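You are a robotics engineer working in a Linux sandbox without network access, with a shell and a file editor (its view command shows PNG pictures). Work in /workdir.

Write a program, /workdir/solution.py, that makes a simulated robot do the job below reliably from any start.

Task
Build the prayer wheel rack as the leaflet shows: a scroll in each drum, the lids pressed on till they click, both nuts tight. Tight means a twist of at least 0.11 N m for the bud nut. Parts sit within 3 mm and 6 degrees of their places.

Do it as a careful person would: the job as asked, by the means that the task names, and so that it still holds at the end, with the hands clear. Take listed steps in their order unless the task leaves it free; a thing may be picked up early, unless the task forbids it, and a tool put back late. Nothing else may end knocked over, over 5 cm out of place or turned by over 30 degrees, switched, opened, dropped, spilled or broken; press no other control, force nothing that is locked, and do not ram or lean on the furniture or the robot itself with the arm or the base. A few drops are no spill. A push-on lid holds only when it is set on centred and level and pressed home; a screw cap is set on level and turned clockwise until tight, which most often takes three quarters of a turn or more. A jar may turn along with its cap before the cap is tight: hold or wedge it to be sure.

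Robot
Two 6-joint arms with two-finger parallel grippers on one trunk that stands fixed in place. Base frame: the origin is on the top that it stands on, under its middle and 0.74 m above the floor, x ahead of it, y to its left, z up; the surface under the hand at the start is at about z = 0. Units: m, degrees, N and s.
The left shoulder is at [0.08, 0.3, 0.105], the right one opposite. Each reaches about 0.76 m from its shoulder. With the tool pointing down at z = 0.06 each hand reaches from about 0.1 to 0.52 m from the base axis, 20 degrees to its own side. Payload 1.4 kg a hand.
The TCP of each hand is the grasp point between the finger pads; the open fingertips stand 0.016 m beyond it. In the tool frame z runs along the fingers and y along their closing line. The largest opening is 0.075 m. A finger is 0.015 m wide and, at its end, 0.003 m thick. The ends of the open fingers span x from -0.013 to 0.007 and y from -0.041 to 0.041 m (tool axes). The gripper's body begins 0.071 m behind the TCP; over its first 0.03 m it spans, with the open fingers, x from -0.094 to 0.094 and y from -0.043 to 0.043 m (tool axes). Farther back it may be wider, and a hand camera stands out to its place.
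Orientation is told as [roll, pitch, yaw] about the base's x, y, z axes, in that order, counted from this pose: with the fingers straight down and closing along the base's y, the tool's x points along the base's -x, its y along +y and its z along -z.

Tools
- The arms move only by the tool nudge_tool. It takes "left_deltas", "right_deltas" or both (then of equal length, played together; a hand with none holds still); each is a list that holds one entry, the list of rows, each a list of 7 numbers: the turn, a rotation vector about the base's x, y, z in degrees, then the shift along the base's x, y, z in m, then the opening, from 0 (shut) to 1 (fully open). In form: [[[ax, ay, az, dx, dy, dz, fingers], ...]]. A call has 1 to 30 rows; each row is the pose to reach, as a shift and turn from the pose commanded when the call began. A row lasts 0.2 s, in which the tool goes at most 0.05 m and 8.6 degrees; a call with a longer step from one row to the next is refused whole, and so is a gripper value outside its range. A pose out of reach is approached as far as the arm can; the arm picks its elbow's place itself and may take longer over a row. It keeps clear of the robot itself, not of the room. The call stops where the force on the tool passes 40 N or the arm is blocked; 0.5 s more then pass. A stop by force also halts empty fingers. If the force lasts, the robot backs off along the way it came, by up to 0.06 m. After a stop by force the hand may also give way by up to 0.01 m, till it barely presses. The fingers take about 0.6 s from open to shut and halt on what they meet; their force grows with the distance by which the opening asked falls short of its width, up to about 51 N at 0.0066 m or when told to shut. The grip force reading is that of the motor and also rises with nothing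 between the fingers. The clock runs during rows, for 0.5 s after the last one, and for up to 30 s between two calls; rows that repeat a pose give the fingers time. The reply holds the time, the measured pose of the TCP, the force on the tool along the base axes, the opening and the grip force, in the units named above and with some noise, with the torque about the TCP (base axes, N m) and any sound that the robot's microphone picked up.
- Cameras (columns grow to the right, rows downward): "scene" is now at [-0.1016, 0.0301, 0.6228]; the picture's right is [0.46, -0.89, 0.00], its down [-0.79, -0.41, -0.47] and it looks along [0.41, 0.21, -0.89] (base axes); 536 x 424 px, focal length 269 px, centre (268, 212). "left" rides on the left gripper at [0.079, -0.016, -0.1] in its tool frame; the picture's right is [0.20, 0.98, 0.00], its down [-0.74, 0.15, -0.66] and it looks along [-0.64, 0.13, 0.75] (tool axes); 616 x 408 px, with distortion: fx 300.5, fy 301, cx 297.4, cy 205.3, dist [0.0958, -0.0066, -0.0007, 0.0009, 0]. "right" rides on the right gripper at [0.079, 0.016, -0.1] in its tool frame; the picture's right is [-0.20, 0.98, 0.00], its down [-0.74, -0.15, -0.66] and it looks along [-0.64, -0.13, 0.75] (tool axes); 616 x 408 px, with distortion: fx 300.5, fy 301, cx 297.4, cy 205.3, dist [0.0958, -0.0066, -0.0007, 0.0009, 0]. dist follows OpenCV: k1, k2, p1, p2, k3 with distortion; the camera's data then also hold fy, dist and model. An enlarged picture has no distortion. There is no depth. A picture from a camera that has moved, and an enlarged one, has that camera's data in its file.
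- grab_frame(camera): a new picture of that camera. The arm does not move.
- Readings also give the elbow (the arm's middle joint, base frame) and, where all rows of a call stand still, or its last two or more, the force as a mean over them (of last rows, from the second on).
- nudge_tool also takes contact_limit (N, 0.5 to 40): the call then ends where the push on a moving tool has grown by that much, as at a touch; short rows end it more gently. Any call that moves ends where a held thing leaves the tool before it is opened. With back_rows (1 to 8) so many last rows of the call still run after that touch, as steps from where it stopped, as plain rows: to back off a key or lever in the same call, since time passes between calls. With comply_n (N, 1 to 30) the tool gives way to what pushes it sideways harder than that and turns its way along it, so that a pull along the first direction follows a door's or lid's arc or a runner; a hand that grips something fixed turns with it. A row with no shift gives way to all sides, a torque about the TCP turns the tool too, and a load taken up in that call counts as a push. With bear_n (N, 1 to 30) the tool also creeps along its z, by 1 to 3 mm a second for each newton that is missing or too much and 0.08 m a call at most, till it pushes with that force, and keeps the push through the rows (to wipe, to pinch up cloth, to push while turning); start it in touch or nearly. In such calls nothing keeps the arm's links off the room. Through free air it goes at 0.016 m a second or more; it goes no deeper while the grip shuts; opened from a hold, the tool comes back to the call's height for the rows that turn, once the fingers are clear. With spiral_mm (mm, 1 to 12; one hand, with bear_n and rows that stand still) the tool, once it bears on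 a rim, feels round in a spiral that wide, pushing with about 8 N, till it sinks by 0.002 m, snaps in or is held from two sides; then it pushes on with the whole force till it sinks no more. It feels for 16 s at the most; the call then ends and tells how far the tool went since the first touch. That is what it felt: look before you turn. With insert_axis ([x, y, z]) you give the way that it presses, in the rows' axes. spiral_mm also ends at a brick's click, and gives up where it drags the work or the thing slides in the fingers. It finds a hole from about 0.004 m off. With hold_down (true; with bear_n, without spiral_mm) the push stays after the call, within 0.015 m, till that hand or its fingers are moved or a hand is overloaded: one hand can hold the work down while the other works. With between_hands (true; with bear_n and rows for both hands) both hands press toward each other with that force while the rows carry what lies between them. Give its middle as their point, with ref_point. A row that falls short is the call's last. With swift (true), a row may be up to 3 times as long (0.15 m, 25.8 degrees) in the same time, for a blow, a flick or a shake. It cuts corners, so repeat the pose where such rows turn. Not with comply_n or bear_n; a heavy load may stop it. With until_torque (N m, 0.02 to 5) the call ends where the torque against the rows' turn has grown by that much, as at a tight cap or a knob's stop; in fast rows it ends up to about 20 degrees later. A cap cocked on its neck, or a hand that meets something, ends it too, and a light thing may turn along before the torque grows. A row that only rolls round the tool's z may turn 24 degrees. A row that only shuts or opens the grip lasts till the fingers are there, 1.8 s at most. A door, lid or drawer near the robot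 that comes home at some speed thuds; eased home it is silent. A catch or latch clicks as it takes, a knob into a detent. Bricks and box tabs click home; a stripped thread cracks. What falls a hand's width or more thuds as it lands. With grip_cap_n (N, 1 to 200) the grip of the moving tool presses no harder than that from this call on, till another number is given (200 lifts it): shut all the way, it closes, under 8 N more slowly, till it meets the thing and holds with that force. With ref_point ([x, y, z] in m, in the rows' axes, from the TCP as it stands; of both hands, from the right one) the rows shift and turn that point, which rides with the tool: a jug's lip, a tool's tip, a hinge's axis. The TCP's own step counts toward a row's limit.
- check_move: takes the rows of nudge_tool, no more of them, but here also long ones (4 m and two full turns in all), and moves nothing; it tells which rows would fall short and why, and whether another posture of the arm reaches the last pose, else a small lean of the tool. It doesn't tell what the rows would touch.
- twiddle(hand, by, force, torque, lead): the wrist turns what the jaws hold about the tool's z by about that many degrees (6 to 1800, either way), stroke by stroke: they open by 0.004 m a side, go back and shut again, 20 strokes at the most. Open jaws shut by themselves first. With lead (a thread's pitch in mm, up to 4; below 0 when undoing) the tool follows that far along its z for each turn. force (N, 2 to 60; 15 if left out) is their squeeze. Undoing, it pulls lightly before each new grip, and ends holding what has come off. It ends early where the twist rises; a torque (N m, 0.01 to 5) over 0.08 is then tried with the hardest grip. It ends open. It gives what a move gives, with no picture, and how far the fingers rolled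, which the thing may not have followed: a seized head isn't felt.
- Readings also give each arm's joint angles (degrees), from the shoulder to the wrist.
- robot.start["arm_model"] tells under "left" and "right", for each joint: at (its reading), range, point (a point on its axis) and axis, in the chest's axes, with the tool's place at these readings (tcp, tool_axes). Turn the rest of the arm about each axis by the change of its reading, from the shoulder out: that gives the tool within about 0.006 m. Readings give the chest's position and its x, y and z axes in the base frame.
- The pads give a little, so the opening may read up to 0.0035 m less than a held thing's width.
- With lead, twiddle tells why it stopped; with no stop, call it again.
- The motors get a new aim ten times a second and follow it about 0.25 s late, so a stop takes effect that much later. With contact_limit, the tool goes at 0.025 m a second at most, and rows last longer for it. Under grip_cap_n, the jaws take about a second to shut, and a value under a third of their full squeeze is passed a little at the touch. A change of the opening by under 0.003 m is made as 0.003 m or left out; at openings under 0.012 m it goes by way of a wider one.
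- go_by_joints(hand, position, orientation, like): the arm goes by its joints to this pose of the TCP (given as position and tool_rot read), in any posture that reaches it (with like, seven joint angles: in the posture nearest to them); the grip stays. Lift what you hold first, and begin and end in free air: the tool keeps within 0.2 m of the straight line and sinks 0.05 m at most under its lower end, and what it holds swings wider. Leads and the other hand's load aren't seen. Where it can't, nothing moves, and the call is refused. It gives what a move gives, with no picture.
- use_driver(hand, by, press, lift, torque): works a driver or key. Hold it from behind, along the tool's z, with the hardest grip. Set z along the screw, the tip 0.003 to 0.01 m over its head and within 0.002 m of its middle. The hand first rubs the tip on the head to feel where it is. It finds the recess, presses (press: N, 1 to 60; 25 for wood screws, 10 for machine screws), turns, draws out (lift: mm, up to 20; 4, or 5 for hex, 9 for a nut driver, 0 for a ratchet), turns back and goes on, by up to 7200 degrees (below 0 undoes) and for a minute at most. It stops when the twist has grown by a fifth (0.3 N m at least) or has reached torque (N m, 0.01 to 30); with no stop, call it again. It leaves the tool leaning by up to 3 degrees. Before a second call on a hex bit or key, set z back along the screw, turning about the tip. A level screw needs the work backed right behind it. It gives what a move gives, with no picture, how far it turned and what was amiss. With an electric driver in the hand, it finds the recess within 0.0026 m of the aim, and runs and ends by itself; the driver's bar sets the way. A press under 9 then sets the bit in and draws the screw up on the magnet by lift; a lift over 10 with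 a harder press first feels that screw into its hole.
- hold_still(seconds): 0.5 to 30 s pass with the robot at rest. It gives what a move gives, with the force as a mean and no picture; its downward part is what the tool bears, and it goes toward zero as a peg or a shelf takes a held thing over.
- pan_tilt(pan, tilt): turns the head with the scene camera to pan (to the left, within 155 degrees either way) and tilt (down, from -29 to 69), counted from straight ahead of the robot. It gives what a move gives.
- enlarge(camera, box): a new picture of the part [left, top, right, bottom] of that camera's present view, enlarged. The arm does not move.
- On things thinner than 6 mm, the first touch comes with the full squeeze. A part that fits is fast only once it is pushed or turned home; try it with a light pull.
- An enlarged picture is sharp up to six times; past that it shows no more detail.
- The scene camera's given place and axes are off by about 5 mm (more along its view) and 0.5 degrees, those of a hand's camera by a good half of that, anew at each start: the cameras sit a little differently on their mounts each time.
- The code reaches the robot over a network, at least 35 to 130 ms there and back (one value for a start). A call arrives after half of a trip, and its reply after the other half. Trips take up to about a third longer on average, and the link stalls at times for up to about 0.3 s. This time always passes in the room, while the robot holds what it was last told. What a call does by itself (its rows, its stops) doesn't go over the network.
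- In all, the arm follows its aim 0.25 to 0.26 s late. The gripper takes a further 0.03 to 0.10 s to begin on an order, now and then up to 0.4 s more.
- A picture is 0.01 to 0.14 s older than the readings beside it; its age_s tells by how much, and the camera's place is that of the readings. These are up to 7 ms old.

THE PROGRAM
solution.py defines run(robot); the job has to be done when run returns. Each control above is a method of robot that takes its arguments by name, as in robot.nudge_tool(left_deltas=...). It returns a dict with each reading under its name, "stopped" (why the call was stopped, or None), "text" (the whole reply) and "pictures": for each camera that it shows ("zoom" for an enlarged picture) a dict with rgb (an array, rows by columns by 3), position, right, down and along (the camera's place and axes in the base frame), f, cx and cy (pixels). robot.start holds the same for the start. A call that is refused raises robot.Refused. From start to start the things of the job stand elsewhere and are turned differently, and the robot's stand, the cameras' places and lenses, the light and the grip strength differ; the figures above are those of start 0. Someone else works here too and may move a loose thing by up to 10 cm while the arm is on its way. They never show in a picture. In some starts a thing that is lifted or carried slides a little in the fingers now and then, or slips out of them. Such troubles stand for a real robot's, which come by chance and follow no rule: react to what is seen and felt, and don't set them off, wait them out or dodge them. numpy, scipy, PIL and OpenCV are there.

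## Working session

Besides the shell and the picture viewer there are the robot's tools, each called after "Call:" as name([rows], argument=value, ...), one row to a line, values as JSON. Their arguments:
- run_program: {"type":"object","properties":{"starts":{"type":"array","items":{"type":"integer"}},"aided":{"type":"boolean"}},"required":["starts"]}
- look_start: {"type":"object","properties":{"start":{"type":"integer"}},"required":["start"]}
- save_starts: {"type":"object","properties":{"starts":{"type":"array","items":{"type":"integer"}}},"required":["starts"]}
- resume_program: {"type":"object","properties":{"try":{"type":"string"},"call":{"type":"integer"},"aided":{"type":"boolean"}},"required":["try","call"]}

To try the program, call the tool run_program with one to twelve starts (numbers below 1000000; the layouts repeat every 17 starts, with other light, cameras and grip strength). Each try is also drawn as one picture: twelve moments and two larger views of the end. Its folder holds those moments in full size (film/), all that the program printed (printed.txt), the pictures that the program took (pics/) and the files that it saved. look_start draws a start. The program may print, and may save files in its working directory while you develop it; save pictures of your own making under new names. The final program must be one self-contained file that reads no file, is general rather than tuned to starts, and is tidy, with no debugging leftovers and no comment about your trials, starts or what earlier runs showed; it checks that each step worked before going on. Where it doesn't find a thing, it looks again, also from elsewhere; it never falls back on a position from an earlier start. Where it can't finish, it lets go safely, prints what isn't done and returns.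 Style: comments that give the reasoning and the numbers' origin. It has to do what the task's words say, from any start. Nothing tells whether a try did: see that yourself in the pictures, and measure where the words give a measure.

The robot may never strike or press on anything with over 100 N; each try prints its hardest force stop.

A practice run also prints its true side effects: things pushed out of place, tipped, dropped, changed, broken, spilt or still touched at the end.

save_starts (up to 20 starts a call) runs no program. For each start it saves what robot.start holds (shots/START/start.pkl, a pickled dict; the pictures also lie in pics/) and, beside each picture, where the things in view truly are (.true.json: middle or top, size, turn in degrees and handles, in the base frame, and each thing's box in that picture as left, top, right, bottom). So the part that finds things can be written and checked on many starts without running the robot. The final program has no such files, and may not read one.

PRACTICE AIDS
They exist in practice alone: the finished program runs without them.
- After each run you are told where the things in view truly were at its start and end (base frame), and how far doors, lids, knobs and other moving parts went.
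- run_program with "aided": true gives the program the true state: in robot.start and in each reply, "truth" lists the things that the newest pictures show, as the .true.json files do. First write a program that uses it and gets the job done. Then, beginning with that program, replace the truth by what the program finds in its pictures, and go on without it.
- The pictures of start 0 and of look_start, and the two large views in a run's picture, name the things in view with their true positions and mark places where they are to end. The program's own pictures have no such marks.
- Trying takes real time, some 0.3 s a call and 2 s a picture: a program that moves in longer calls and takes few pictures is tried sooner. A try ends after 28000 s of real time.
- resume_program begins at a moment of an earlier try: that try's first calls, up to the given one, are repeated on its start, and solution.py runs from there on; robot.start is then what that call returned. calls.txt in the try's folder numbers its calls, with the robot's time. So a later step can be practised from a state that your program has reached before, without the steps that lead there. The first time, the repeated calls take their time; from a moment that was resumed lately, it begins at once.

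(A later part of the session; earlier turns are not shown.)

```bash
cd /workdir && cat src/e_world.py
```

```text
# ---------------------------------------------------------------------------------------------
# Looking: finding the things, keeping track of them, and mapping what else stands on the table
# ---------------------------------------------------------------------------------------------

CELL = 0.01
GRID = np.stack([*np.meshgrid(np.arange(-0.35, 0.95, CELL), np.arange(-1.1, 1.1, CELL), indexing="ij"),
                 np.zeros((130, 220))], -1)
ROUND = ("bush", "nut", "scroll", "lid", "drum")
EITHER_WAY_UP = ("bush", "scroll")
FOUND = 0.42  # the share of its outline by which a thing counts as seen; 0.6 to 0.9 is usual
# How far a thing may have moved since it was last seen; the smaller doubts are tried first.
ON_TABLE = (on_table(0.3), on_table(4, 1.5), on_table(40, 10))
IN_HAND = (spread((0.15, 0.3, 0.1), 0.15), spread((1.5, 6, 1), (4, 1, 4)), spread((3, 20, 2), (10, 1.5, 10)))


def from_bases(P):
    """Distance on the table to the nearer arm's base."""
    return np.hypot(P[..., 0] - 0.06, np.abs(P[..., 1]) - 0.3)


def settled(T):
    """A pose made level, and set on the table or on the stand's base, whichever is nearer."""
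    return shift(*T[:2, 3], BASE_TOP * MM * (T[2, 3] > BASE_TOP / 2 * MM)) @ turn(2, heading(T[:3, 0]))


def disc(radius):
    return cv2.getStructuringElement(cv2.MORPH_ELLIPSE, (2 * int(radius) + 1,) * 2)


def silhouette(view, shapes, T):
    mask = np.zeros(view.size[::-1], np.uint8)
    for shape in shapes:
        points = apply(T, shape.outline(inv(T)[:3, 3])[0])
        points = points[points[:, 2] > 0.02]
        if len(points) > 2:
            uv = np.clip(view.project(points), -3000, 3000)
            cv2.fillConvexPoly(mask, cv2.convexHull(np.round(uv).astype(np.int32)), 1)
    return mask


def colour_cast(picture):
    """By how much a camera shows the table, just in front of the robot, off its average colour."""
    view = View(picture)
    points = apply(inv(view.told), GRID[norm(GRID - (0.3, 0, 0), axis=-1) < 0.35])
    uv = view.project(points)
    uv = uv[view.shows(uv, points[:, 2]) & (sample(view.maps["wood"], uv) > 0.9)]
    return np.median(sample(view.hue, uv), 0) - WOOD if len(uv) > 30 else np.zeros(2)


class Rig:
    """The robot with what is known about it and about the table."""

    def __init__(self, robot):
        self.robot, self.belief = robot, Belief()
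        self.arms = [Arm(self, hand) for hand in SIDE]
        self.head_mount = self.belief.add(spread(0.5, (5, 5, 8)))
        self.pan, self.clicked, self.chance = None, False, np.random.default_rng(0)
        self.stand, self.things, self.done = None, [], []
        self.fronts = []  # places where the clutter is known to be the leaflet's front
        self.lost = {}  # by name, where a part was last known to be before it fell or went missing
        self.casts = {name: colour_cast(robot.start["pictures"][name]) for name in ("scene", *SIDE)}
        self.bare, self.covered, self.searched, self.pale, self.printed = np.zeros((5,) + GRID.shape[:2], bool)
        self.map_clutter()

    def call(self, name, **arguments):
        try:
            reply = getattr(self.robot, name)(**arguments)
        except self.robot.Refused as refusal:
            raise Setback(f"{name} was refused: {refusal}") from refusal
        count_call(name, reply)  #DEV
        self.clicked |= bool(re.search("snap|click", str(reply.get("heard"))))
        for arm in self.arms if "left_position" in reply else ():
            arm.take(reply)
        return reply

    def other(self, arm):
        return self.arms[arm is self.arms[0]]

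    def loose(self, name=None):
        return [t for t in self.things if t.kind and not t.carrier and name in (None, t.name)]

    def seated(self, name):
        return [t for t in self.things if t.name == name and t.carrier is self.stand]

    def missing(self, name):
        return len(self.open_places(name)) > sum(t.name == name for t in self.things)

    def open_places(self, name):
        return [place for place in KINDS[name].places if (name, place) not in self.done]

    def lose(self, part, fell=False):
        """Strike a part off the list. If it fell, it may also have knocked a neighbour over."""
        log("lost", part.name, part.middle())  #DEV
        self.things.remove(part)
        self.lost[part.name] = part.middle()
        for other in self.loose():
            other.doubtful |= other.name in ROUND and fell and norm((other.middle() - part.middle())[:2]) < 0.08

    def finish(self, part):
        """From now on a part counts as a piece of the stand."""
        self.things.remove(part)
        self.done.append((part.name, part.place))
        self.stand.shapes, self.clicked = assembly(self.done), False
        for arm in self.arms:
            arm.aim, arm.shunned = None, []

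    def picture(self, arm=None, box=None):
        """A view from that arm's camera (or the scene camera). It holds until the robot moves."""
        name = arm.hand if arm else "scene"
        picture = (self.call("enlarge", camera=name, box=box)["pictures"]["zoom"] if box else
                   self.call("grab_frame", camera=name)["pictures"][name])
        if not self.casts[name].any():  # it hasn't had the table in view so far
            self.casts[name] = colour_cast(picture)
        view = View(picture, self.casts[name])
        view.arm, x = arm, lambda: self.belief.x
        if arm:
            view.slots = np.r_[arm.slots(), arm.mount]
            view.camera = lambda: arm.pose() @ arm.lens @ step(x()[arm.mount])
        else:
            view.slots, view.camera = self.head_mount, lambda: view.told @ step(x()[self.head_mount])
        balls = [FIXED_BALLS] + [a.balls() if a is not arm else link_balls(a.hand, a.true(a.q))[:6] for a in self.arms]
        balls = carried(inv(view.camera()), np.vstack(balls))
        balls = balls[np.argsort(-balls[:, 2])]
        for (u, v), (_, _, depth, radius) in zip(view.project(balls[:, :3]), balls):
            if depth > 1.5 * radius and abs(u) + abs(v) < 5000:  # the links' corners stand out a little
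                cv2.circle(view.robot, (int(u), int(v)), int(1.15 * view.f[0] * radius / depth), depth, -1)
        return view

    def closer(self, view, point, size):
        """The view enlarged to that far round a point, or the view itself where that gains little."""
        p = apply(inv(view.camera()), point)
        half = np.maximum(view.f[1] * size * norm(p) / p[2] ** 2 / view.size[1], 1 / 12) * view.size
        if p[2] < 0.05 or half[0] > 0.3 * view.size[0]:
            return view
        middle = np.clip(view.project(p), half + 1, view.size - half - 1)
        return self.picture(view.arm, [int(v) for v in np.r_[middle - half, middle + half]])

    def screens(self, view, T, size, but=None):
        """What may hide something of that size at T before the camera."""
        to_camera, found = inv(view.camera()), []
        for thing in self.things:
            pose = to_camera @ thing.pose()
            apart = norm(unit(pose[:3, 3]) - unit(T[:3, 3]))
            if thing is not but and apart < 1.2 * (size / norm(T[:3, 3]) + thing.size / norm(pose[:3, 3])):
                found.append((pose, thing.shapes))
        if view.arm:
            found.append((to_camera @ view.arm.pose(), finger_shapes(view.arm.width)))
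        return found

    def measure(self, view, shapes, pose, slots, others):
        """Fit shapes to a view near where they are expected. Returns the share of their outline
        that was found (0 for a fit that can't be right), and what there is to learn from it."""
        prior, J, cov = self.belief.predict(pose, slots)

        def merit(found):
            d = gap(prior, found[0])
            return found[2] * min(found[3] / 40, 1) - 0.002 * d @ inv(cov) @ d

        best = fit(view, shapes, prior, prior, cov, others)
        blur = np.sqrt(np.trace(cov[3:, 3:])) * view.f[0] / norm(prior[:3, 3])  # in pixels
        for seed in range(int(np.clip(blur / 2.5, best[2] < 0.7, 4))):  # one search alone can go astray
            start = search(view, shapes, prior, 2 * cov, others, seed)
            best = max(best, fit(view, shapes, start, prior, cov, others), key=merit)
        T, after, share, count = best
        d = gap(prior, T)
        share *= min(count / 22, 1) * (d @ inv(cov) @ d < 36) * (norm(d[3:]) < 0.125)  # things are moved by 0.1 at most
        show_fit(view, shapes, prior, T, others, cov, after, share, count, share > FOUND)  #DEV
        return share, (pose, J, cov, T, after)

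    def observe(self, view, thing, *doubts):
        """Find a thing in a view, allowing in turn for its having shifted by each of the doubts.
        A wider search finds false matches more easily, so it has to do clearly better."""
        def pose():
            return thing.seen(view.camera())

        others, known = self.screens(view, pose(), thing.size, thing), self.belief.P
        best = FOUND, known, None
        for level, doubt in enumerate(doubts or (0.0,)):
            if best[0] < 0.62:
                self.belief.P = known.copy()
                self.belief.loosen(thing.slot, doubt)
                share, lesson = self.measure(view, thing.shapes, pose, np.r_[view.slots, thing.slots(), thing.bias], others)
                if share > best[0] + (0.2 if best[2] else 0.12 * bool(level)):
                    best = share, self.belief.P, lesson
        self.belief.P = best[1]
        if best[2]:
            self.belief.learn(*best[2])
        return bool(best[2])

    def in_sight(self, view, thing):
        """Whether most of a thing's outline should show in a view."""
        T = inv(view.camera()) @ thing.pose()
        P, N, _ = outline(thing.shapes, T, self.screens(view, T, thing.size, thing))
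        return T[2, 3] > 0.05 and in_pixels(view, T, P, N)[3].sum() > 0.6 * len(outline(thing.shapes, T)[0])

    def observe_landmarks(self, view):
        """Things whose places are known tell where a hand's camera truly is."""
        for thing in [self.stand] + self.loose():
            if not thing.doubtful and self.in_sight(view, thing) and norm((thing.pose() - view.camera())[:3, 3]) < 0.6:
                self.observe(view, thing)

    def observe_fingers(self, view):
        """The fingers in their own camera's picture tell how the camera sits on the hand."""
        arm = view.arm
        share, lesson = self.measure(view, finger_shapes(arm.width), lambda: inv(view.camera()) @ arm.pose(), arm.mount, ())
        if share > 0.6:
            self.belief.learn(*lesson)

    def from_stand(self, point):
        """How far from the stand's base a point is, seen from above; below 0 over it."""
        return SHAPES["stand"][0].distance(apply(inv(self.stand.pose()), np.r_[point[:2], BASE_TOP / 2 * MM]))

    def explained(self, view, margin=3 * MM, but_base=False):
        """The pixels taken up by the robot and by the things already known, with a margin."""
        to_camera, mask = inv(view.camera()), view.robot < FAR
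        for thing in self.things + [view.arm] * bool(view.arm):
            T = to_camera @ thing.pose()
            if T[2, 3] > 0.03:
                shapes = finger_shapes(thing.width) if thing is view.arm else thing.shapes[but_base and thing is self.stand:]
                mask |= cv2.dilate(silhouette(view, shapes, T), disc(1.5 + view.f[0] * margin / T[2, 3])) > 0
        return mask

    def likeness(self, view, shapes, pose, cov, ground=("wood",)):
        """How well a model, searched for near a pose, matches: its score (0 if it doesn't) and pose."""
        camera = view.camera()
        prior, _, unsure = self.belief.predict(lambda: inv(view.camera()) @ pose, view.slots)
        cov, others = cov + unsure * bool(view.arm), self.screens(view, prior, 0.16 if shapes[0].colour == "red" else 0.06)
        T, share, count = prior, 0, 0
        for seed in range(3 if view.arm else 1):  # from close by, half an outline can hold a search fast
            if not seed or 0.3 < share < 0.65:
                found = fit(view, shapes, search(view, shapes, T, cov, others, seed, count=240), prior, cov, others)
                T, _, share, count = max(found, (T, None, share, count), key=lambda entry: entry[2])
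        body = silhouette(view, [s for s in shapes if s.colour != "steel"], T)
        rim = cv2.dilate(body, disc(2 + view.f[0] * 4 * MM / T[2, 3])) > cv2.dilate(body, disc(1))
        body, rim = (body > 0) & view.fresh, rim & view.fresh
        if share < 0.45 or count < 0.55 * len(outline(shapes, T)[0]) or not body.any() or not rim.any():
            return 0, None
        material = view.maps[shapes[0].colour]
        fill, spill, wood = material[body].mean(), material[rim].mean(), sum(view.maps[k][rim].mean() for k in ground)
        log("  like", [k for k in SHAPES if SHAPES[k] is shapes], (camera @ T)[:3, 3], "share %.2f fill %.2f spill %.2f wood %.2f" % (share, fill, spill, wood))  #DEV
        # A part is filled with its material and has table round it; the leaflet's drawings have paper.
        return (share + fill - 2 * spill if fill > 0.55 and spill < 0.35 and wood > 0.3 else 0), camera @ T

    def adopt(self, view, name, spot, tilt=0):
        """Add a thing to the list that stands on the table or on the stand's base, if it is seen there."""
        cov = on_table(15, 10 if tilt % 180 else 0.1 if name in ROUND else 3)
        thing = Thing(self.belief, name, settled(spot), cov, tilt)
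        if self.observe(view, thing):
            self.things.append(thing)
            self.stand, thing.doubtful = thing if name == "stand" else self.stand, name in self.lost and name in ROUND
            if name not in self.lost:  # it may have passed for clutter, with the table that it hides
                self.covered &= thing.distance(GRID) > 0.07
            log("found", name, thing.middle(), "tilt", tilt, "heading %.0f" % heading(spot[:3, 0]))  #DEV
            return True
        return False

    def find_lacquered(self, view, name):
        """Look for the stand or the rail: the red as seen from above is matched with a rectangle."""
        base = SHAPES[name][0]
        uv = view.project(apply(inv(view.camera()), GRID.reshape(-1, 3) + 1.5 * base.half[2] * UP))
        shown = view.inside(uv) & (sample((~self.explained(view)).astype(np.float32), uv) > 0.5)
        red = ((2 * sample(view.maps["red"], uv) - 1) * shown).reshape(GRID.shape[:2]).astype(np.float32)
        offsets, yaws, scores = np.mgrid[-20:21, -20:21].transpose(1, 2, 0) * CELL, np.arange(0, 180, 4), []
        for yaw in yaws:
            beyond = (np.abs(offsets @ turn(2, yaw)[:2, :2]) - base.half[:2]).max(-1)
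            inner, band = ramp(beyond, CELL / 2, -CELL / 2), (beyond > CELL) & (beyond < 3 * CELL)
            scores.append(cv2.filter2D(red, -1, inner / inner.sum() - 0.5 * band / band.sum()))
        scores = np.array(scores) * (from_bases(GRID) < 0.8)
        for _ in range(3):
            k, i, j = np.unravel_index(scores.argmax(), scores.shape)
            if scores[k, i, j] < 0.4:
                break
            close = self.closer(view, GRID[i, j] + 0.03 * UP, 0.2)
            close.fresh = ~self.explained(close)
            score, pose = self.likeness(close, SHAPES[name], shift(*GRID[i, j]) @ turn(2, yaws[k]),
                                        spread((0.7, 0.7, 4), (25, 15, 6)))
            if score and self.adopt(close, name, pose):
                return
            scores[:, norm(GRID - GRID[i, j], axis=-1) < 0.06] = 0

    def scan(self, view):
        """Bring the list of things in line with a view: drop what has gone, add what is new."""
        to_camera = inv(view.camera())
        for part in self.loose():
            T = to_camera @ part.pose()
            P = outline(part.shapes, T, self.screens(view, T, part.size, part))[0]
            points = apply(T, 0.6 * P + 0.2 * part.kind.height * UP)
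            uv = view.project(points)
            uv = uv[view.shows(uv, points[:, 2])]
            if len(uv) > 0.7 * len(outline(part.shapes, T)[0]):
                own = cv2.dilate(view.maps[part.shapes[0].colour], disc(view.f[0] * 6 * MM / T[2, 3]))
                if sample(own, uv).mean() < 0.25 and sample(view.maps["wood"] + view.maps["red"], uv).mean() > 0.7:
                    self.lose(part)
        for name in ("stand", "rail"):
            if not any(t.name == name for t in self.things) and (self.stand or name == "stand"):
                self.find_lacquered(view, name)
        tried = []
        while True:
            brass = (view.maps["metal"] > 0.3) & ~self.explained(view)
            if any(self.missing(name) and self.from_stand(point) < 0.05 for name, point in self.lost.items()):
                brass |= (view.maps["gold"] > view.maps["red"] + 0.3) & ~self.explained(view, but_base=True)
            _, _, stats, middles = cv2.connectedComponentsWithStats(brass.astype(np.uint8))
            for area, middle in sorted(zip(stats[1:, 4], map(tuple, middles[1:])), reverse=True):
                point = view.on_level(view.camera(), np.array(middle), 0.012)
                if point is None or from_bases(point) > 0.85 or any(norm(point - p) < 0.012 for p in tried):
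                    continue
                # A bush, the smallest part, shows some 300 square mm; the largest about ten times that.
                if 80 < area * (apply(to_camera, point)[2] / view.f[0] / MM) ** 2 < 12000 and area >= 3:
                    tried.append(point)
                    if self.identify(self.closer(view, point, 0.06), point):
                        break
            else:
                return

    def matches(self, view, name, point, fallen):
        """How well a kind of round part matches on the ray to a point: upright on the table or, if it
        may have fallen, at any of its rests and on the stand's base too. Gives (score, name, spot, tilt)."""
        eye, found = view.camera()[:3, 3], []
        for tilt, level in itertools.product((0,) + TIPPED[name].rests * fallen, (0, BASE_TOP * MM)[:1 + fallen]):
            rest, turned = lying(name, tilt), bool(tilt % 180)
            height = level + apply(rest, KINDS[name].height / 2 * UP)[2]
            centre = eye + (point - eye) * (eye[2] - height) / (eye[2] - point[2])
            if fallen and (self.from_stand(centre) > 0.01 if level else self.from_stand(centre) < 0):
                continue
            cov = moved_on(spread((0.7, 0.7, 18 if turned else 0.1), (10, 10, 2)), rest)
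            for yaw in range(0, 180 if name in EITHER_WAY_UP else 360, 45) if turned else (0,):
                score, pose = self.likeness(view, SHAPES[name], shift(*centre[:2], level) @ turn(2, yaw) @ rest, cov,
                                            ("wood", "red")[:1 + fallen])
                found += [(score, name, pose @ inv(rest), tilt)] if score else []
        return found

    def identify(self, view, point):
        """Try each kind of round part at a spot of brass colour, and adopt the best that matches."""
        view.fresh, matches = ~self.explained(view, MM, bool(self.lost)), []
        for name in ROUND:
            fallen = name in self.lost and self.missing(name) and self.from_clutter(point * [1, 1, 0]) > -0.02
            matches += self.matches(view, name, point, bool(fallen))
        score, *match = max(matches, key=lambda match: match[0], default=(0,))
        return score > 1.0 and self.adopt(view, *match)

    def rests_seen(self, view, part):
        """The matches, at all of its rests, for a part that is already on the list."""
        self.things.remove(part)
        view.fresh = ~self.explained(view, MM, True)
        keep_view(self, view, part)  #DEV
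        matches = self.matches(view, part.name, part.middle(), True)
        self.things.append(part)
        return matches

    def note_table(self, view):
        """Note where a view shows bare table, and where something that isn't of the job covers it."""
        points = apply(inv(view.camera()), GRID)
        uv = view.project(points)
        near = cv2.dilate(self.explained(view, 8 * MM).astype(np.uint8), disc(0.03 * view.f[0]))
        shown = view.inside(uv) & (points[..., 2] > 0.05)
        wood = sample(view.maps["wood"], uv) > 0.5
        self.bare |= shown & wood
        self.searched |= shown & wood
        other = shown & ~wood & (sample(near, uv) == 0)
        self.covered |= other & bool(self.stand)  # until it is found, the stand would pass for clutter
        self.pale |= other & (sample(view.maps["wall"], uv) > 0.5)
        self.printed |= other & (sample(view.maps["red"], uv) > 0.9)
        self.map_clutter()

    def map_clutter(self):
        """Signed distances to the patches that were never seen bare (jars, leaflet), and to the walls.
        A wall is wide and pale, reaches to the map's border, has none of the leaflet's red drawings,
        and goes on where an arm hides it."""
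        def shaped(mask, *steps):
            for operation, cells in steps:
                mask = cv2.morphologyEx(mask.astype(np.uint8), operation, disc(cells)) > 0
            return mask

        def distances(mask):
            outside, inside = (cv2.distanceTransform(m.astype(np.uint8), cv2.DIST_L2, 5) for m in (~mask, mask))
            return (np.minimum(outside, 50) - np.minimum(inside, 50) - 1) * CELL

        self.clutter = distances(shaped(self.covered & ~self.bare, (cv2.MORPH_OPEN, 1), (cv2.MORPH_CLOSE, 2)))
        free = shaped(self.bare, (cv2.MORPH_OPEN, 2)) | (from_bases(GRID) < 0.13)
        free |= shaped(self.printed & ~self.bare, (cv2.MORPH_OPEN, 1), (cv2.MORPH_DILATE, 10))
        wide = shaped(self.pale & ~free, (cv2.MORPH_OPEN, 5))
        labels = cv2.connectedComponents(np.pad(wide, 3, constant_values=True).astype(np.uint8))[1]
        self.walls = distances(shaped(labels[3:-3, 3:-3] == labels[0, 0], (cv2.MORPH_CLOSE, 15)) & ~free)

    def from_clutter(self, P):
        """Clearance of points from the clutter. Its height isn't seen: it is taken to be a jar's at
        the edge, and to rise steeply behind that. The leaflet's front slopes up from the table at 58 degrees."""
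        d, walls = (sample(image, (P[..., 1::-1] - GRID[0, 0, 1::-1]) / CELL) for image in (self.clutter, self.walls))
        clear = np.maximum(d, P[..., 2] - np.clip(0.115 - 3 * (d + 0.03), 0.115, 0.3))
        for point in self.fronts:
            sloping = np.maximum(clear, 0.87 * (d + CELL) + 0.5 * P[..., 2])
            clear = np.where(norm((P - point)[..., :2], axis=-1) < 0.2, sloping, clear)
        return np.minimum(clear, walls)

    def overview(self, pan):
        """The scene camera's view at that pan, tilted so as to take in 0.1 to 1 m from the post."""
        if pan != self.pan:
            self.call("pan_tilt", pan=pan, tilt=58)
            self.pan = pan
        return self.picture()

    def survey(self):
        for pan in (60, 0, -60)[::1 if self.pan == 60 else -1]:
            view = self.overview(pan)
            if self.stand and self.in_sight(view, self.stand):
                # Seen from several pans, the stand also shows how the camera sits on the head.
                self.observe(self.closer(view, self.stand.middle(), 0.2), self.stand, *ON_TABLE)
            self.scan(view)
            self.note_table(view)
```

```bash
cd /workdir && cat src/c_models.py; cat dev/hooks.py; ls runs | tail -20
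```

```text
# ---------------------------------------------------------------------------------------------
# The things of the job and the robot's body, in mm. The sizes were measured by fitting these very
# shapes to close pictures. A model's origin is the middle of its underside.
# ---------------------------------------------------------------------------------------------

SPINDLES, STUDS = (-76, 0, 76), (-128, 128)
BASE_TOP, SPINDLE_TOP, STUD_TOP = 26, 118, 131
NUT_ENTERS = 3.8  # how far a nut goes over its stud before the thread has to be turned
PRESSES = (8, 14, 20, 26, 31, 36)  # N; a lid takes 5 to 25, and the joints' friction some more
TURNS = 9  # at most; at a pitch of 1 mm the rest of the way takes about six
TIGHT = 0.19  # N m: the 0.11 that is asked for, and more than twice the readings' noise on top

SHAPES = {
    "stand": [Box((0, 0, 13.85), (290, 83.8, 24.3), bevel=2)]
    + [Box((x, 0, 66.25), (22.3, 22.3, 80.5), bevel=2) for x in STUDS]
    + [Turned([(2.7, 106.5), (2.7, 128.8), (1.6, 130.3)], "steel", x) for x in STUDS]
    + [Turned([(2.55, 26), (2.55, 114.8), (0.8, 117.7)], "steel", x, pitch=3) for x in SPINDLES],
    "bush": [Turned([(10, 0), (10, 9)], "gold", pitch=1.2), Ring(4, 9)],
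    "drum": [Turned([(26.85, 40.5), (26.85, 45.9), (25.75, 48.4)], "copper", bore=23.5),
             Turned([(25.35, 0), (26.85, 2.2), (26.85, 8)], "copper", bore=23.5),
             Turned([(25.75, 8), (25.75, 40.5)], "copper", bore=23.5), Ring(23.55, 48.4), Ring(3, 0, facing=-1)],
    "scroll": [Turned([(18.3, 0), (19.35, 1), (19.35, 36.1), (18, 37.4)], "gold"), Ring(3.45, 35.5)],
    "lid": [Turned([(26.95, 5.5), (26.95, 8.9), (9, 13.4)], "gold"), Turned([(22.1, 0), (23.3, 5.5)], "gold"),
            Turned([(9, 9), (9, 25), (7.65, 26)], "plain", pitch=1.5), Ring(3, 26), Ring(3, 0, facing=-1)],
    "rail": [Box((0, 0, 7.5), (290.3, 30.2, 15))] + [Ring(3.3, 15, x) for x in SPINDLES]
    + [Ring(3.7, 15, x) for x in STUDS],
    "nut": [Turned([(10.4, 0), (12.95, 3.2), (12.9, 11.8), (5.4, 21.8), (0.65, 27.3)], "gold", pitch=1.5),
            Ring(10.4, 0, facing=-1), Ring(3, 0, facing=-1)],
}


class Kind:
    """How one kind of part is held and where it goes. Lengths are given in mm, forces in N."""

    def __init__(self, name, places, seat, height, width, low, pad, grip, weight):
        self.name, self.places, self.grip, self.weight = name, places, grip, weight
        self.seat, self.height = seat * MM, height * MM  # its underside on the stand; its height
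        self.width, self.low = width * MM, low * MM  # width where it is held; fingertips' height
        self.pad = np.array([pad[0], 0, pad[1]]) * MM  # the point of the pads that meets its axis
        self.tip = (STUD_TOP if name in ("rail", "nut") else SPINDLE_TOP) * MM
        self.rest = self.tip - NUT_ENTERS * MM if name == "nut" else self.seat  # where it is let go


# In the leaflet's order. Drum and scroll are held high, so that they hang plumb and the scroll can
# be let well into its drum; a lid is held by its knob. The weights are from how far the arm sags.
KINDS = {kind.name: kind for kind in (
    Kind("bush", SPINDLES, 26, 9, 20, 2.5, (-1, 11), 20, 0.2),
    Kind("drum", SPINDLES, 35, 48, 52, 27, (-5, 5), 30, 1.2),
    Kind("scroll", SPINDLES, 38.2, 37, 38, 24, (-2, 10), 12, 0.45),
    Kind("lid", SPINDLES, 77, 26, 18, 15.5, (-1, 11), 30, 0.45),
    Kind("rail", (0,), 106.4, 15, 30, 3, (-2, 10), 45, 1.0),
    Kind("nut", STUDS, 121.4, 27, 25.5, 3, (-1, 11), 40, 0.7))}


def variant(kind, **changes):
    kind = copy.copy(kind)
    vars(kind).update(changes)
    return kind


def tipped(name, waist, width, rights, rests):
    """A kind of part once it has fallen over. It is then held across its waist (a height on its axis).
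    Tilted by less than rights it falls back upright; otherwise it comes to one of its other rests."""
    return variant(KINDS[name], waist=waist * MM, width=width * MM, rights=rights, rests=rests)


# The rests are the tilts of the profile's faces. A part tips where its middle passes over the edge
# of its underside; rights keeps some 5 degrees short of that.
TIPPED = {kind.name: kind for kind in (
    tipped("bush", 4.5, 20, 60, (90,)), tipped("drum", 24, 52, 43, (90, 180)), tipped("scroll", 18.7, 38, 40, (90,)),
    tipped("lid", 7.2, 54, 70, (138, 180)), tipped("nut", 7.5, 25.5, 38, (90, 128)))}
# What has rolled against something leaves no room for a finger there, and is taken by its ends.
# The fingers are flat for some 20 mm from their tips, and go no deeper than that.
ENDWISE = {name: variant(kind, width=kind.height, low=max(kind.width - 0.02, 2.5 * MM))
           for name, kind in TIPPED.items() if name in ("bush", "drum", "scroll")}


def lying(name, tilt):
    """The pose of a part whose top is tilted toward x, with its middle over the origin, touching z = 0."""
    if not tilt:
        return np.eye(4)
    T = turn(1, tilt) @ shift(z=-KINDS[name].height / 2)
    corners = [(side * r, 0, z) for s in SHAPES[name] if isinstance(s, Turned) for r, z in zip(s.r, s.z) for side in (-1, 1)]
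    return shift(z=-apply(T, corners)[:, 2].min()) @ T


def assembly(done):
    """The stand's shapes with those of the finished parts, given as (name, place). The rail serves
    as a landmark too; the others only hide things, for the drums' bright bands mislead a fit."""
    shapes = list(SHAPES["stand"])
    for name, place in done:
        if ({"bush": "drum", "scroll": "lid"}.get(name), place) not in done:  # else it is covered
            for shape in map(copy.copy, SHAPES[name]):
                shape.centre = shape.centre + (place * MM, 0, KINDS[name].seat)
                shape.colour = shape.colour if name == "rail" else None
                shapes.append(shape)
    return shapes


OPEN = 0.075
FINGER = [(15.5, -5.4, 5.5, 0, 2.8), (2.5, -17.5, 5.6, 0, 5.0), (-11.6, -30.1, 5.6, 0.85, 7.55),
          (-40.5, -56.7, 5.5, 2.7, 19.8), (-62, -85, 5.5, 3.5, 29)]


def finger_shapes(width):
    wedges = [Wedge(FINGER[i:i + 2], width, side, "black" if i < 3 else None)
              for side in (-1, 1) for i in range(4)]
    return wedges + [Box((-38, 0, -80), (106, 70 + width / MM, 40), None)]


def chain(start, end, radius, count):
    """Balls (x, y, z, radius) along a line."""
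    return np.c_[np.linspace(start, end, count), np.full(count, radius)]


def hand_balls(hand, width):
    """The hand as balls in tool axes. Their radii include a margin that grows away from the tips."""
    balls, table = [], np.array(FINGER)[::-1]
    for z in (15.5, 9, 2.5, -4, -11.6, -19, -26, -33, -40.5, -51, -62):
        back, front, _, thick = (np.interp(z, table[:, 0], table[:, k]) for k in range(1, 5))
        for side in (-1, 1):
            y = side * (width / 2 / MM + thick / 2)
            inset = min(thick / 2, (front - back) / 4)
            balls.append(chain((back + inset, y, z), (front - inset, y, z), thick / 2 + 0.5,
                               2 + int((front - back) / max(thick, 9))))
    balls += [chain((x, -36, -84), (x, 36, -84), 17, 5) for x in (-84, -64, -44, -24, -4)]
    balls += [chain((-44, 0, -120), (-44, 0, -165), 38, 3), chain((15, 0, -125), (65, 0, -115), 12, 4),
              [(89, -16 * SIDE[hand], -111, 25)]]  # motor, the camera's stalk, the camera
    return np.vstack(balls) * MM


def part_balls(name):
    if name == "rail":
        return np.vstack([chain((-138, y, 7.5), (138, y, 7.5), 8.5, 15) for y in (-7, 7)]) * MM
    kind = KINDS[name]
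    r = 0.027 if name == "lid" else kind.width / 2
    return np.array([(r * np.cos(a), r * np.sin(a), z, MM) for a in np.radians(range(0, 360, 45))
                     for z in (0, kind.height)] + [(0, 0, 0, MM)])


# The robot's own body, as large as it is taken to be by check_move, to whose answers these numbers
# were fitted: the arms' feet and columns, and the head's post, which leans back from the origin.
FEET = [Box((60, y, 0), (62, 203, 114), bevel=15) for y in (-300, 300)]
FIXED_BALLS = np.vstack([(60, y, z, r) for y in (-300, 300) for z, r in ((45, 34), (99, 56))]
                        + [chain((16, 0, 50), (-150, 0, 440), 22, 17), chain((-16, 0, 0), (-16, 0, 27), 58, 2)]) * MM


def link_balls(hand, q):
    """Balls for the upper arm (the first six), forearm and wrist; q may be an array of postures."""
    shoulder, elbow, pitch, yaw, tool = links(hand, q)
    pieces = [(shoulder, chain((-8, 0, 40), (-8, 0, 264), 41, 6)), (elbow, chain((-55, 0, 14), (-40, 0, 75), 48, 2)),
              (elbow, chain((-32, 0, 120), (0, 0, 252), 45, 4)), (yaw, chain((0, 0, 0), (0, 0, 0), 45, 1))]
    return np.concatenate([carried(T, balls * MM) for T, balls in pieces], -2)


def carried(T, balls):
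    points = apply(T, balls[:, :3])
    return np.concatenate([points, np.broadcast_to(balls[:, 3:], points.shape[:-1] + (1,))], -1)
import pickle as _pk, os as _os, time as _time
np.set_printoptions(linewidth=250,precision=3,suppress=True)
class DEV: keep=True; f=None; calls=0; clock=0; truth=[]; n=0; pic=0; t0=_time.time(); quiet=False; rig=None; ft=[]; cmds=[]
def log(*a):
    if DEV.quiet: return
    if DEV.f is None: DEV.f=open('log.txt','w')
    print('%4d %6.1f'%(DEV.calls,DEV.clock),*[np.array2string(x,precision=4 if np.abs(x).max()<1 and x.shape==(3,) else 2,separator=' ',max_line_width=300) if isinstance(x,np.ndarray) and x.size else x for x in a],file=DEV.f,flush=True)
def crash():
    import traceback; return 'CRASH '+traceback.format_exc().replace('\n',' | ')[-900:]
def count_call(name,reply):
    DEV.calls+=1; DEV.clock=reply.get('clock',DEV.clock)
    if reply.get('truth'): DEV.truth=reply['truth']
    t=reply['text']
    if name=='nudge_tool' and DEV.rig:
        for a in DEV.rig.arms: DEV.ft.append((DEV.calls,a.hand,reply[a.hand+'_joint angles'],reply.get(a.hand+'_mean force'),reply[a.hand+'_ft_force'],reply[a.hand+'_torque'],a.load is not None))
    if reply.get('stopped') or 'leant' in t or name not in('nudge_tool','grab_frame','enlarge','pan_tilt','check_move') or 'sound' in t.lower() or 'hear' in t.lower() or 'microphone' in t.lower(): log('TEXT',name,' | '.join(l for l in t.split('\n') if not l.startswith(('left_','right_','chest','clock','head pan')))[:700])
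NAMES={'stand':'wheel stand','bush':'bearing bush','drum':'wheel drum','scroll':'paper scroll','lid':'drum lid','rail':'top rail','nut':'bud nut'}
def report(rig,arm=None):
    x=rig.belief.x
    if arm: s=x[arm.slot]; log("calib",arm.hand,"zero",s[:6],"sag",s[6:10],"offset",s[10:13]*1000,"play",s[13:19],"drift",s[19:]*1000); return
    for t in rig.things: log('thing',t.name,t.pose()[:3,3],round(float(heading(t.pose()[:3,0])),1),type(t.carrier).__name__)
    im=np.dstack([np.maximum(rig.bare*120,(rig.walls<0)*255),rig.bare*120,rig.covered*120+(rig.clutter<0)*130]).astype(np.uint8)
    for t in rig.things: cv2.circle(im,tuple(int(v) for v in (t.pose()[1::-1,3]-GRID[0,0,1::-1])/CELL),2,(0,255,0),-1)
    cv2.imwrite('map.png',cv2.resize(im[::-1,::-1],None,fx=3,fy=3,interpolation=0))
def shape_name(s): return ([k for k in SHAPES if SHAPES[k][0] is s[0]]+[None])[0]
def show_fit(view,shapes,prior,T,others,cov,after,share,count,good):
    name=shape_name(shapes) or 'fingers'; d=gap(prior,T)
    log('fit',name,view.arm.hand if view.arm else 'scene','OK' if good else 'BAD','share %.2f n %d maha %.1f'%(share,count,d@inv(cov)@d),'d',d*np.r_[[57.3]*3,[1000]*3],'sd',np.sqrt(np.diag(after))[3:]*1000,'f %d swell %.2f'%(view.f[0],fit.last['swell']))
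    if name=='fingers' and good or DEV.quiet: return
    if not hasattr(view,'im'): view.im=cv2.resize(cv2.cvtColor(view.picture['rgb'],cv2.COLOR_RGB2BGR),None,fx=1.5,fy=1.5,interpolation=cv2.INTER_CUBIC); view.no=DEV.calls; cv2.putText(view.im,str(view.no),(5,20),0,0.7,(255,255,0),2)
    P,M,C=outline(shapes,T,others); uv,n,g,ok=in_pixels(view,T,P,M)
    for p in uv[ok]: cv2.circle(view.im,tuple(int(x) for x in np.round(((p+.5)*1.5-.5)*8)),6,(0,255,0) if good else (255,0,255),-1,cv2.LINE_AA,3)
    _os.makedirs('fits',exist_ok=True); cv2.imwrite('fits/%04d.jpg'%view.no,view.im)
    if view.arm:
        DEV.n+=1; pic=dict(view.picture); pic['rgb']=cv2.imencode('.png',pic['rgb'])[1] if not good or DEV.keep else None
        if pic['rgb'] is not None: pic['done']=list(DEV.rig.done) if DEV.rig else []; _pk.dump((pic,name,prior,T,cov,[(p,shape_name(s) or view.arm.width) for p,s in others],share,good),open('fits/%04d_%s_%d.pkl'%(view.no,name,DEV.n),'wb'))

def dump_rig(rig):
    th=rig.things; ref=lambda c: None if c is None else ('arm',rig.arms.index(c)) if isinstance(c,Arm) else ('thing',th.index(c))
    skip=('rig','belief','robot','arms','things','stand','shapes','kind','carrier','load')
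    own=lambda o:{k:v for k,v in vars(o).items() if k not in skip}
    return dict(calls=DEV.calls,rig=own(rig),belief=vars(rig.belief),stand=ref(rig.stand),arms=[(own(a),ref(a.load)) for a in rig.arms],things=[(own(t),ref(t.carrier)) for t in th])
def load_rig(robot,d):
    rig=Rig.__new__(Rig); rig.clicked=False; rig.chance=np.random.default_rng(0); rig.done=[]; rig.lost={}; rig.fronts=[]; rig.casts=dict(scene=0,left=0,right=0); rig.pale,rig.printed=np.zeros((2,)+GRID.shape[:2],bool); rig.walls=np.full(GRID.shape[:2],0.5,np.float32); vars(rig).update(d['rig']); rig.robot=robot; rig.belief=Belief(); vars(rig.belief).update(d['belief'])
    rig.arms=[Arm.__new__(Arm) for _ in d['arms']]; rig.things=[Thing.__new__(Thing) for _ in d['things']]
    get=lambda r: None if r is None else (rig.arms if r[0]=='arm' else rig.things)[r[1]]
    for a,(v,l) in zip(rig.arms,d['arms']): a.aim=None; a.shunned=[]; a.bumps=[]; vars(a).update(v); a.rig=rig; a.belief=rig.belief; a.load=get(l)
    for t,(v,c) in zip(rig.things,d['things']): t.tilt=0; t.rest=np.eye(4); t.doubtful=False; vars(t).update(v); t.belief=rig.belief; t.shapes=SHAPES[t.name]; t.kind=(TIPPED if t.tilt else KINDS).get(t.name); t.carrier=get(c); t.bias=t.bias if hasattr(t,'bias') else rig.belief.add(np.diag([0.035,0.035,0.015])**2*({'nut':1}.get(t.name,0.01))**2)
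    rig.stand=get(d['stand']); [rig.finish(t) for t in list(rig.things) if getattr(t,'fast',0)]; rig.stand.shapes=assembly(rig.done); DEV.calls=d['calls']; DEV.rig=rig; [a.take(robot.start) for a in rig.arms if robot and 'left_position' in robot.start]; return rig
def checkpoint(rig,tag):
    DEV.rig=rig
    if DEV.quiet: return
    _os.makedirs('ck',exist_ok=True); import gzip
    with gzip.open('ck/%d.pkl.gz'%DEV.calls,'wb',compresslevel=1) as f: _pk.dump(dump_rig(rig),f)
    log('CHECKPOINT',tag,'real %.0f'%(_time.time()-DEV.t0)); _pk.dump((DEV.ft,DEV.cmds),open('ft.pkl','wb'))
def resume(robot,path):
    import gzip
    return load_rig(robot,_pk.load(gzip.open('/workdir/runs/'+path)))
def truth_error(rig,arm,part,more=False):
    T=[t for t in DEV.truth if t['name']==NAMES[part.name]]; S=[t for t in DEV.truth if t['name']=='wheel stand']
    if not T or not S: return
    c=apply(part.pose(),part.kind.height/2*UP); t=min(T,key=lambda t:norm(t['centre']-c))
    e=(c-apply(rig.stand.pose(),0.06585*UP))-(np.array(t['centre'])-S[0]['centre'])
    cam=(arm.pose()@arm.lens)[:3,3]; v=unit(c-cam); l=unit(np.cross(UP,v)); u=np.cross(v,l)
    log('ERR',part.name,'view %.1f lat %.1f up %.1f dist %.0f | z %.1f'%(e@v/MM,e@l/MM,e@u/MM,norm(c-cam)/MM,e[2]/MM),'true',np.array(t['centre'])/MM,{k:v for k,v in t.items() if k not in('name','centre','size','box')} if more else '','stand',S[0]['centre'],S[0].get('yaw',''))
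def keep_view(rig,view,part):
    if DEV.quiet: return
    _os.makedirs('insp',exist_ok=True); pic=dict(view.picture); pic['rgb']=cv2.imencode('.png',pic['rgb'])[1]
    T=[t for t in DEV.truth if t['name']==NAMES[part.name]]
    _pk.dump((pic,rig.arms.index(view.arm),dump_rig(rig),part.name,part.middle(),T),open('insp/%04d.pkl'%DEV.calls,'wb'))
036_start187
036_start189
036_start192
036_start196
036_start198
036_start203
037_start189
038_start189
039_start199
039_start205
039_start206
039_start207
039_start208
039_start210
039_start211
039_start212
039_start214
039_start217
039_start219
039_start220
```

```bash
cd /workdir && for r in 205 208 210 211 212 219; do echo "== $r"; grep -E "threaded rail|SEATED rail|ERR rail|SETBACK.*rail|put_on rail|held rail" runs/039_start$r/log.txt | cut -c1-190 | head -14; done
```

```text
== 205
 766  854.4 held rail [0.39 0.1  0.23 0.06 0.04 0.57]
 766  854.4 put_on rail 0 facing 0 drop 0.0 cost 0.48
 780  867.5 ERR rail view 2.9 lat -0.5 up -0.6 dist 139 | z -1.7 true [276.  68. 145.]  stand [0.276, 0.07, 0.066] -90.0
 783  870.2 threaded rail 0 0 [-0.4  -0.86 -0.13  2.35 -1.09 -2.92]
 783  870.2 ERR rail view 3.0 lat 0.8 up -1.2 dist 139 | z -2.3 true [278.  70. 138.]  stand [0.276, 0.07, 0.066] -90.0
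 792  877.9 ERR rail view 2.9 lat 0.1 up -0.4 dist 139 | z -1.6 true [276.  68. 146.]  stand [0.276, 0.07, 0.066] -90.0
 795  880.7 threaded rail 1 0 [-0.21  0.92  0.29  1.66  0.63 -4.62]
 795  880.7 ERR rail view 3.4 lat 0.6 up -0.6 dist 139 | z -2.0 true [276.  69. 136.]  stand [0.276, 0.07, 0.066] -90.0
 799  884.3 SEATED rail 0 True [  0.42  -1.53 117.59]
 799  884.3 ERR rail view 2.1 lat -1.2 up -1.1 dist 139 | z -1.8 true [276.  70. 127.]  stand [0.276, 0.07, 0.066] -90.0
 799  884.3 SETBACK the rail sticks above its seat 
 848  931.7 SEATED rail 0 True [ -0.06  -0.08 106.04]
 848  931.7 ERR rail view 0.1 lat 0.3 up -0.3 dist 139 | z -0.3 true [276.  70. 114.]  stand [0.276, 0.07, 0.066] -90.0
== 208
 730  759.3 held rail [ 0.88 -0.27 -0.39  0.36  0.07  1.57]
 730  759.3 put_on rail 0 facing 1 drop 0.0 cost 0.35
 756  783.5 ERR rail view -0.2 lat -0.9 up 0.8 dist 167 | z 0.8 true [ 362. -204.  147.]  stand [0.362, -0.205, 0.066] -47.0
 759  786.3 threaded rail 0 0 [-0.11 -1.54  0.19  1.41  0.04 -2.2 ]
 759  786.3 ERR rail view -0.3 lat -1.2 up 0.4 dist 167 | z 0.5 true [ 364. -205.  136.]  stand [0.362, -0.205, 0.066] -47.0
 777  801.3 ERR rail view -0.0 lat -0.8 up 0.4 dist 167 | z 0.4 true [ 362. -205.  147.]  stand [0.362, -0.205, 0.066] -47.0
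 780  804.2 threaded rail 1 0 [ -0.73   0.7   -0.07   1.5   -0.27 -22.64]
 780  804.2 ERR rail view 1.3 lat 0.1 up -0.7 dist 167 | z -1.0 true [ 362. -206.  117.]  stand [0.362, -0.205, 0.066] -47.0
 784  807.7 SEATED rail 0 True [ -0.3   -0.21 105.25]
 784  807.7 ERR rail view -0.0 lat -0.9 up -1.1 dist 163 | z -1.1 true [ 363. -205.  114.]  stand [0.362, -0.205, 0.066] -47.0
== 210
 647  651.9 held rail [ 0.28 -0.17  0.13 -0.35  0.22 -0.01]
 647  651.9 put_on rail 0 facing 0 drop 0.0 cost 1.77
 692  697.8 held rail [0.15 0.   0.23 0.32 0.19 0.77]
 692  697.8 put_on rail 0 facing 1 drop 0.0 cost 2.01
 709  712.6 ERR rail view 1.8 lat 0.0 up 0.8 dist 139 | z -0.7 true [287. 301. 145.]  stand [0.286, 0.299, 0.066] 88.0
 712  715.3 threaded rail 0 0 [ 1.61  0.02 -0.41 -0.45 -0.63 -0.89]
 712  715.3 ERR rail view 1.9 lat -0.4 up 0.1 dist 138 | z -1.2 true [286. 301. 139.]  stand [0.286, 0.299, 0.066] 88.0
 724  725.3 ERR rail view 2.4 lat -0.1 up 0.9 dist 138 | z -1.1 true [286. 301. 145.]  stand [0.286, 0.299, 0.066] 88.0
 727  728.0 threaded rail 1 0 [ 0.6   0.02  0.37  0.59 -1.32 -1.27]
 727  728.0 ERR rail view 2.9 lat -0.1 up 0.6 dist 138 | z -1.6 true [285. 301. 139.]  stand [0.286, 0.299, 0.066] 88.0
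 736  735.3 ERR rail view 1.6 lat 0.1 up -0.2 dist 138 | z -1.2 true [286. 301. 144.]  stand [0.286, 0.299, 0.066] 88.0
 739  737.8 threaded rail -1 0 [ 0.75  0.13 -0.36 -1.25 -1.18 -1.29]
 739  737.8 ERR rail view 1.7 lat 0.3 up -0.7 dist 138 | z -1.6 true [285. 301. 139.]  stand [0.286, 0.299, 0.066] 88.0
 754  750.5 ERR rail view 1.7 lat -0.2 up -0.1 dist 138 | z -1.3 true [287. 300. 146.]  stand [0.286, 0.299, 0.066] 88.0
== 211
 762  820.3 held rail [-0.21  0.25  0.01 -1.56  0.07  1.51]
 762  820.3 put_on rail 0 facing 1 drop 0.0 cost 0.50
 776  833.3 ERR rail view -2.9 lat 1.6 up -0.4 dist 137 | z 1.3 true [289.  68. 142.]  stand [0.29, 0.07, 0.066] -90.0
 779  835.9 threaded rail 0 0 [ 1.37 -0.15  0.02 -0.66  1.09  0.93]
 779  835.9 ERR rail view -2.3 lat 1.4 up 0.4 dist 137 | z 1.6 true [289.  69. 138.]  stand [0.29, 0.07, 0.066] -90.0
 785  840.7 ERR rail view -2.2 lat 1.4 up -0.2 dist 137 | z 1.0 true [289.  67. 143.]  stand [0.29, 0.07, 0.066] -90.0
 788  843.4 threaded rail 1 0 [ 1.27 -0.21 -0.13  1.1   0.83  1.22]
 788  843.4 ERR rail view -2.0 lat 2.2 up -0.3 dist 137 | z 0.9 true [288.  67. 139.]  stand [0.29, 0.07, 0.066] -90.0
 794  848.2 ERR rail view -2.4 lat 1.7 up 0.0 dist 137 | z 1.4 true [288.  69. 143.]  stand [0.29, 0.07, 0.066] -90.0
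 797  850.8 threaded rail -1 0 [ 0.59  3.24  0.27 -2.51  0.6  -4.96]
 797  850.8 ERR rail view -2.6 lat 2.1 up 0.3 dist 137 | z 1.7 true [288.  70. 132.]  stand [0.29, 0.07, 0.066] -90.0
 801  855.6 SEATED rail 0 True [ -0.04   0.22 119.01]
 801  855.6 ERR rail view -0.0 lat 0.5 up -0.4 dist 137 | z -0.4 true [289.  69. 127.]  stand [0.29, 0.07, 0.066] -90.0
 801  855.6 SETBACK the rail sticks above its seat 
== 212
 877  900.0 held rail [-0.73 -0.34  0.38  0.87 -0.33  1.25]
 877  900.0 put_on rail 0 facing 1 drop 0.0 cost 0.93
 894  914.8 ERR rail view 0.2 lat -0.2 up -0.3 dist 140 | z -0.4 true [ 441. -234.  145.]  stand [0.44, -0.235, 0.066] -49.0
 897  917.3 threaded rail 0 0 [ 1.15 -0.23 -0.06  0.2   0.71 -0.41]
 897  917.3 ERR rail view 0.8 lat -0.1 up -0.5 dist 140 | z -0.8 true [ 441. -234.  139.]  stand [0.44, -0.235, 0.066] -49.0
 903  921.8 ERR rail view 0.1 lat -0.5 up -0.6 dist 140 | z -0.6 true [ 442. -235.  146.]  stand [0.44, -0.235, 0.066] -49.0
 906  924.3 threaded rail 1 0 [ -0.3    0.1    0.08   0.61  -0.91 -10.89]
 906  924.3 ERR rail view 0.4 lat -1.0 up -0.1 dist 140 | z -0.2 true [ 441. -235.  128.]  stand [0.44, -0.235, 0.066] -49.0
 910  928.5 SEATED rail 0 True [ -0.01   0.35 106.46]
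 910  928.5 ERR rail view -0.4 lat -0.8 up -0.1 dist 140 | z 0.1 true [ 441. -235.  114.]  stand [0.44, -0.235, 0.066] -49.0
== 219
 772  873.5 held rail [-0.35  0.17  0.19 -1.06 -0.18  0.93]
 772  873.5 put_on rail 0 facing 1 drop 0.0 cost 1.15
 786  885.0 ERR rail view -0.5 lat -1.8 up 0.3 dist 139 | z 0.5 true [ 388. -191.  143.]  stand [0.386, -0.192, 0.066] -45.0
 789  887.5 threaded rail 0 0 [ 0.43  1.22  0.11 -1.09 -0.02 -2.9 ]
 789  887.5 ERR rail view 0.1 lat -0.7 up -0.3 dist 139 | z -0.3 true [ 386. -191.  136.]  stand [0.386, -0.192, 0.066] -45.0
 798  894.9 ERR rail view 0.1 lat -1.0 up 0.4 dist 139 | z 0.2 true [ 388. -192.  144.]  stand [0.386, -0.192, 0.066] -45.0
 801  897.5 threaded rail 1 0 [ 1.17 -0.33 -0.15  1.1  -0.58  0.45]
 801  897.5 ERR rail view -0.3 lat -0.6 up -0.0 dist 139 | z 0.1 true [ 387. -193.  139.]  stand [0.386, -0.192, 0.066] -45.0
 810  904.6 ERR rail view -0.2 lat -1.0 up 0.2 dist 138 | z 0.3 true [ 386. -190.  144.]  stand [0.386, -0.192, 0.066] -45.0
 813  907.3 threaded rail -1 0 [ 0.63  1.55  0.   -1.38 -0.51 -3.21]
 813  907.3 ERR rail view -0.5 lat -1.2 up 0.2 dist 138 | z 0.4 true [ 386. -191.  135.]  stand [0.386, -0.192, 0.066] -45.0
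 819  912.4 ERR rail view -0.0 lat -1.2 up 0.4 dist 138 | z 0.4 true [ 388. -190.  144.]  stand [0.386, -0.192, 0.066] -45.0
 822  915.1 threaded rail 0 1 [ 0.85  2.16 -0.12 -0.43  0.47 -5.01]
 822  915.1 ERR rail view 0.2 lat -0.9 up -0.3 dist 138 | z -0.4 true [ 387. -191.  134.]  stand [0.386, -0.192, 0.066] -45.0
```

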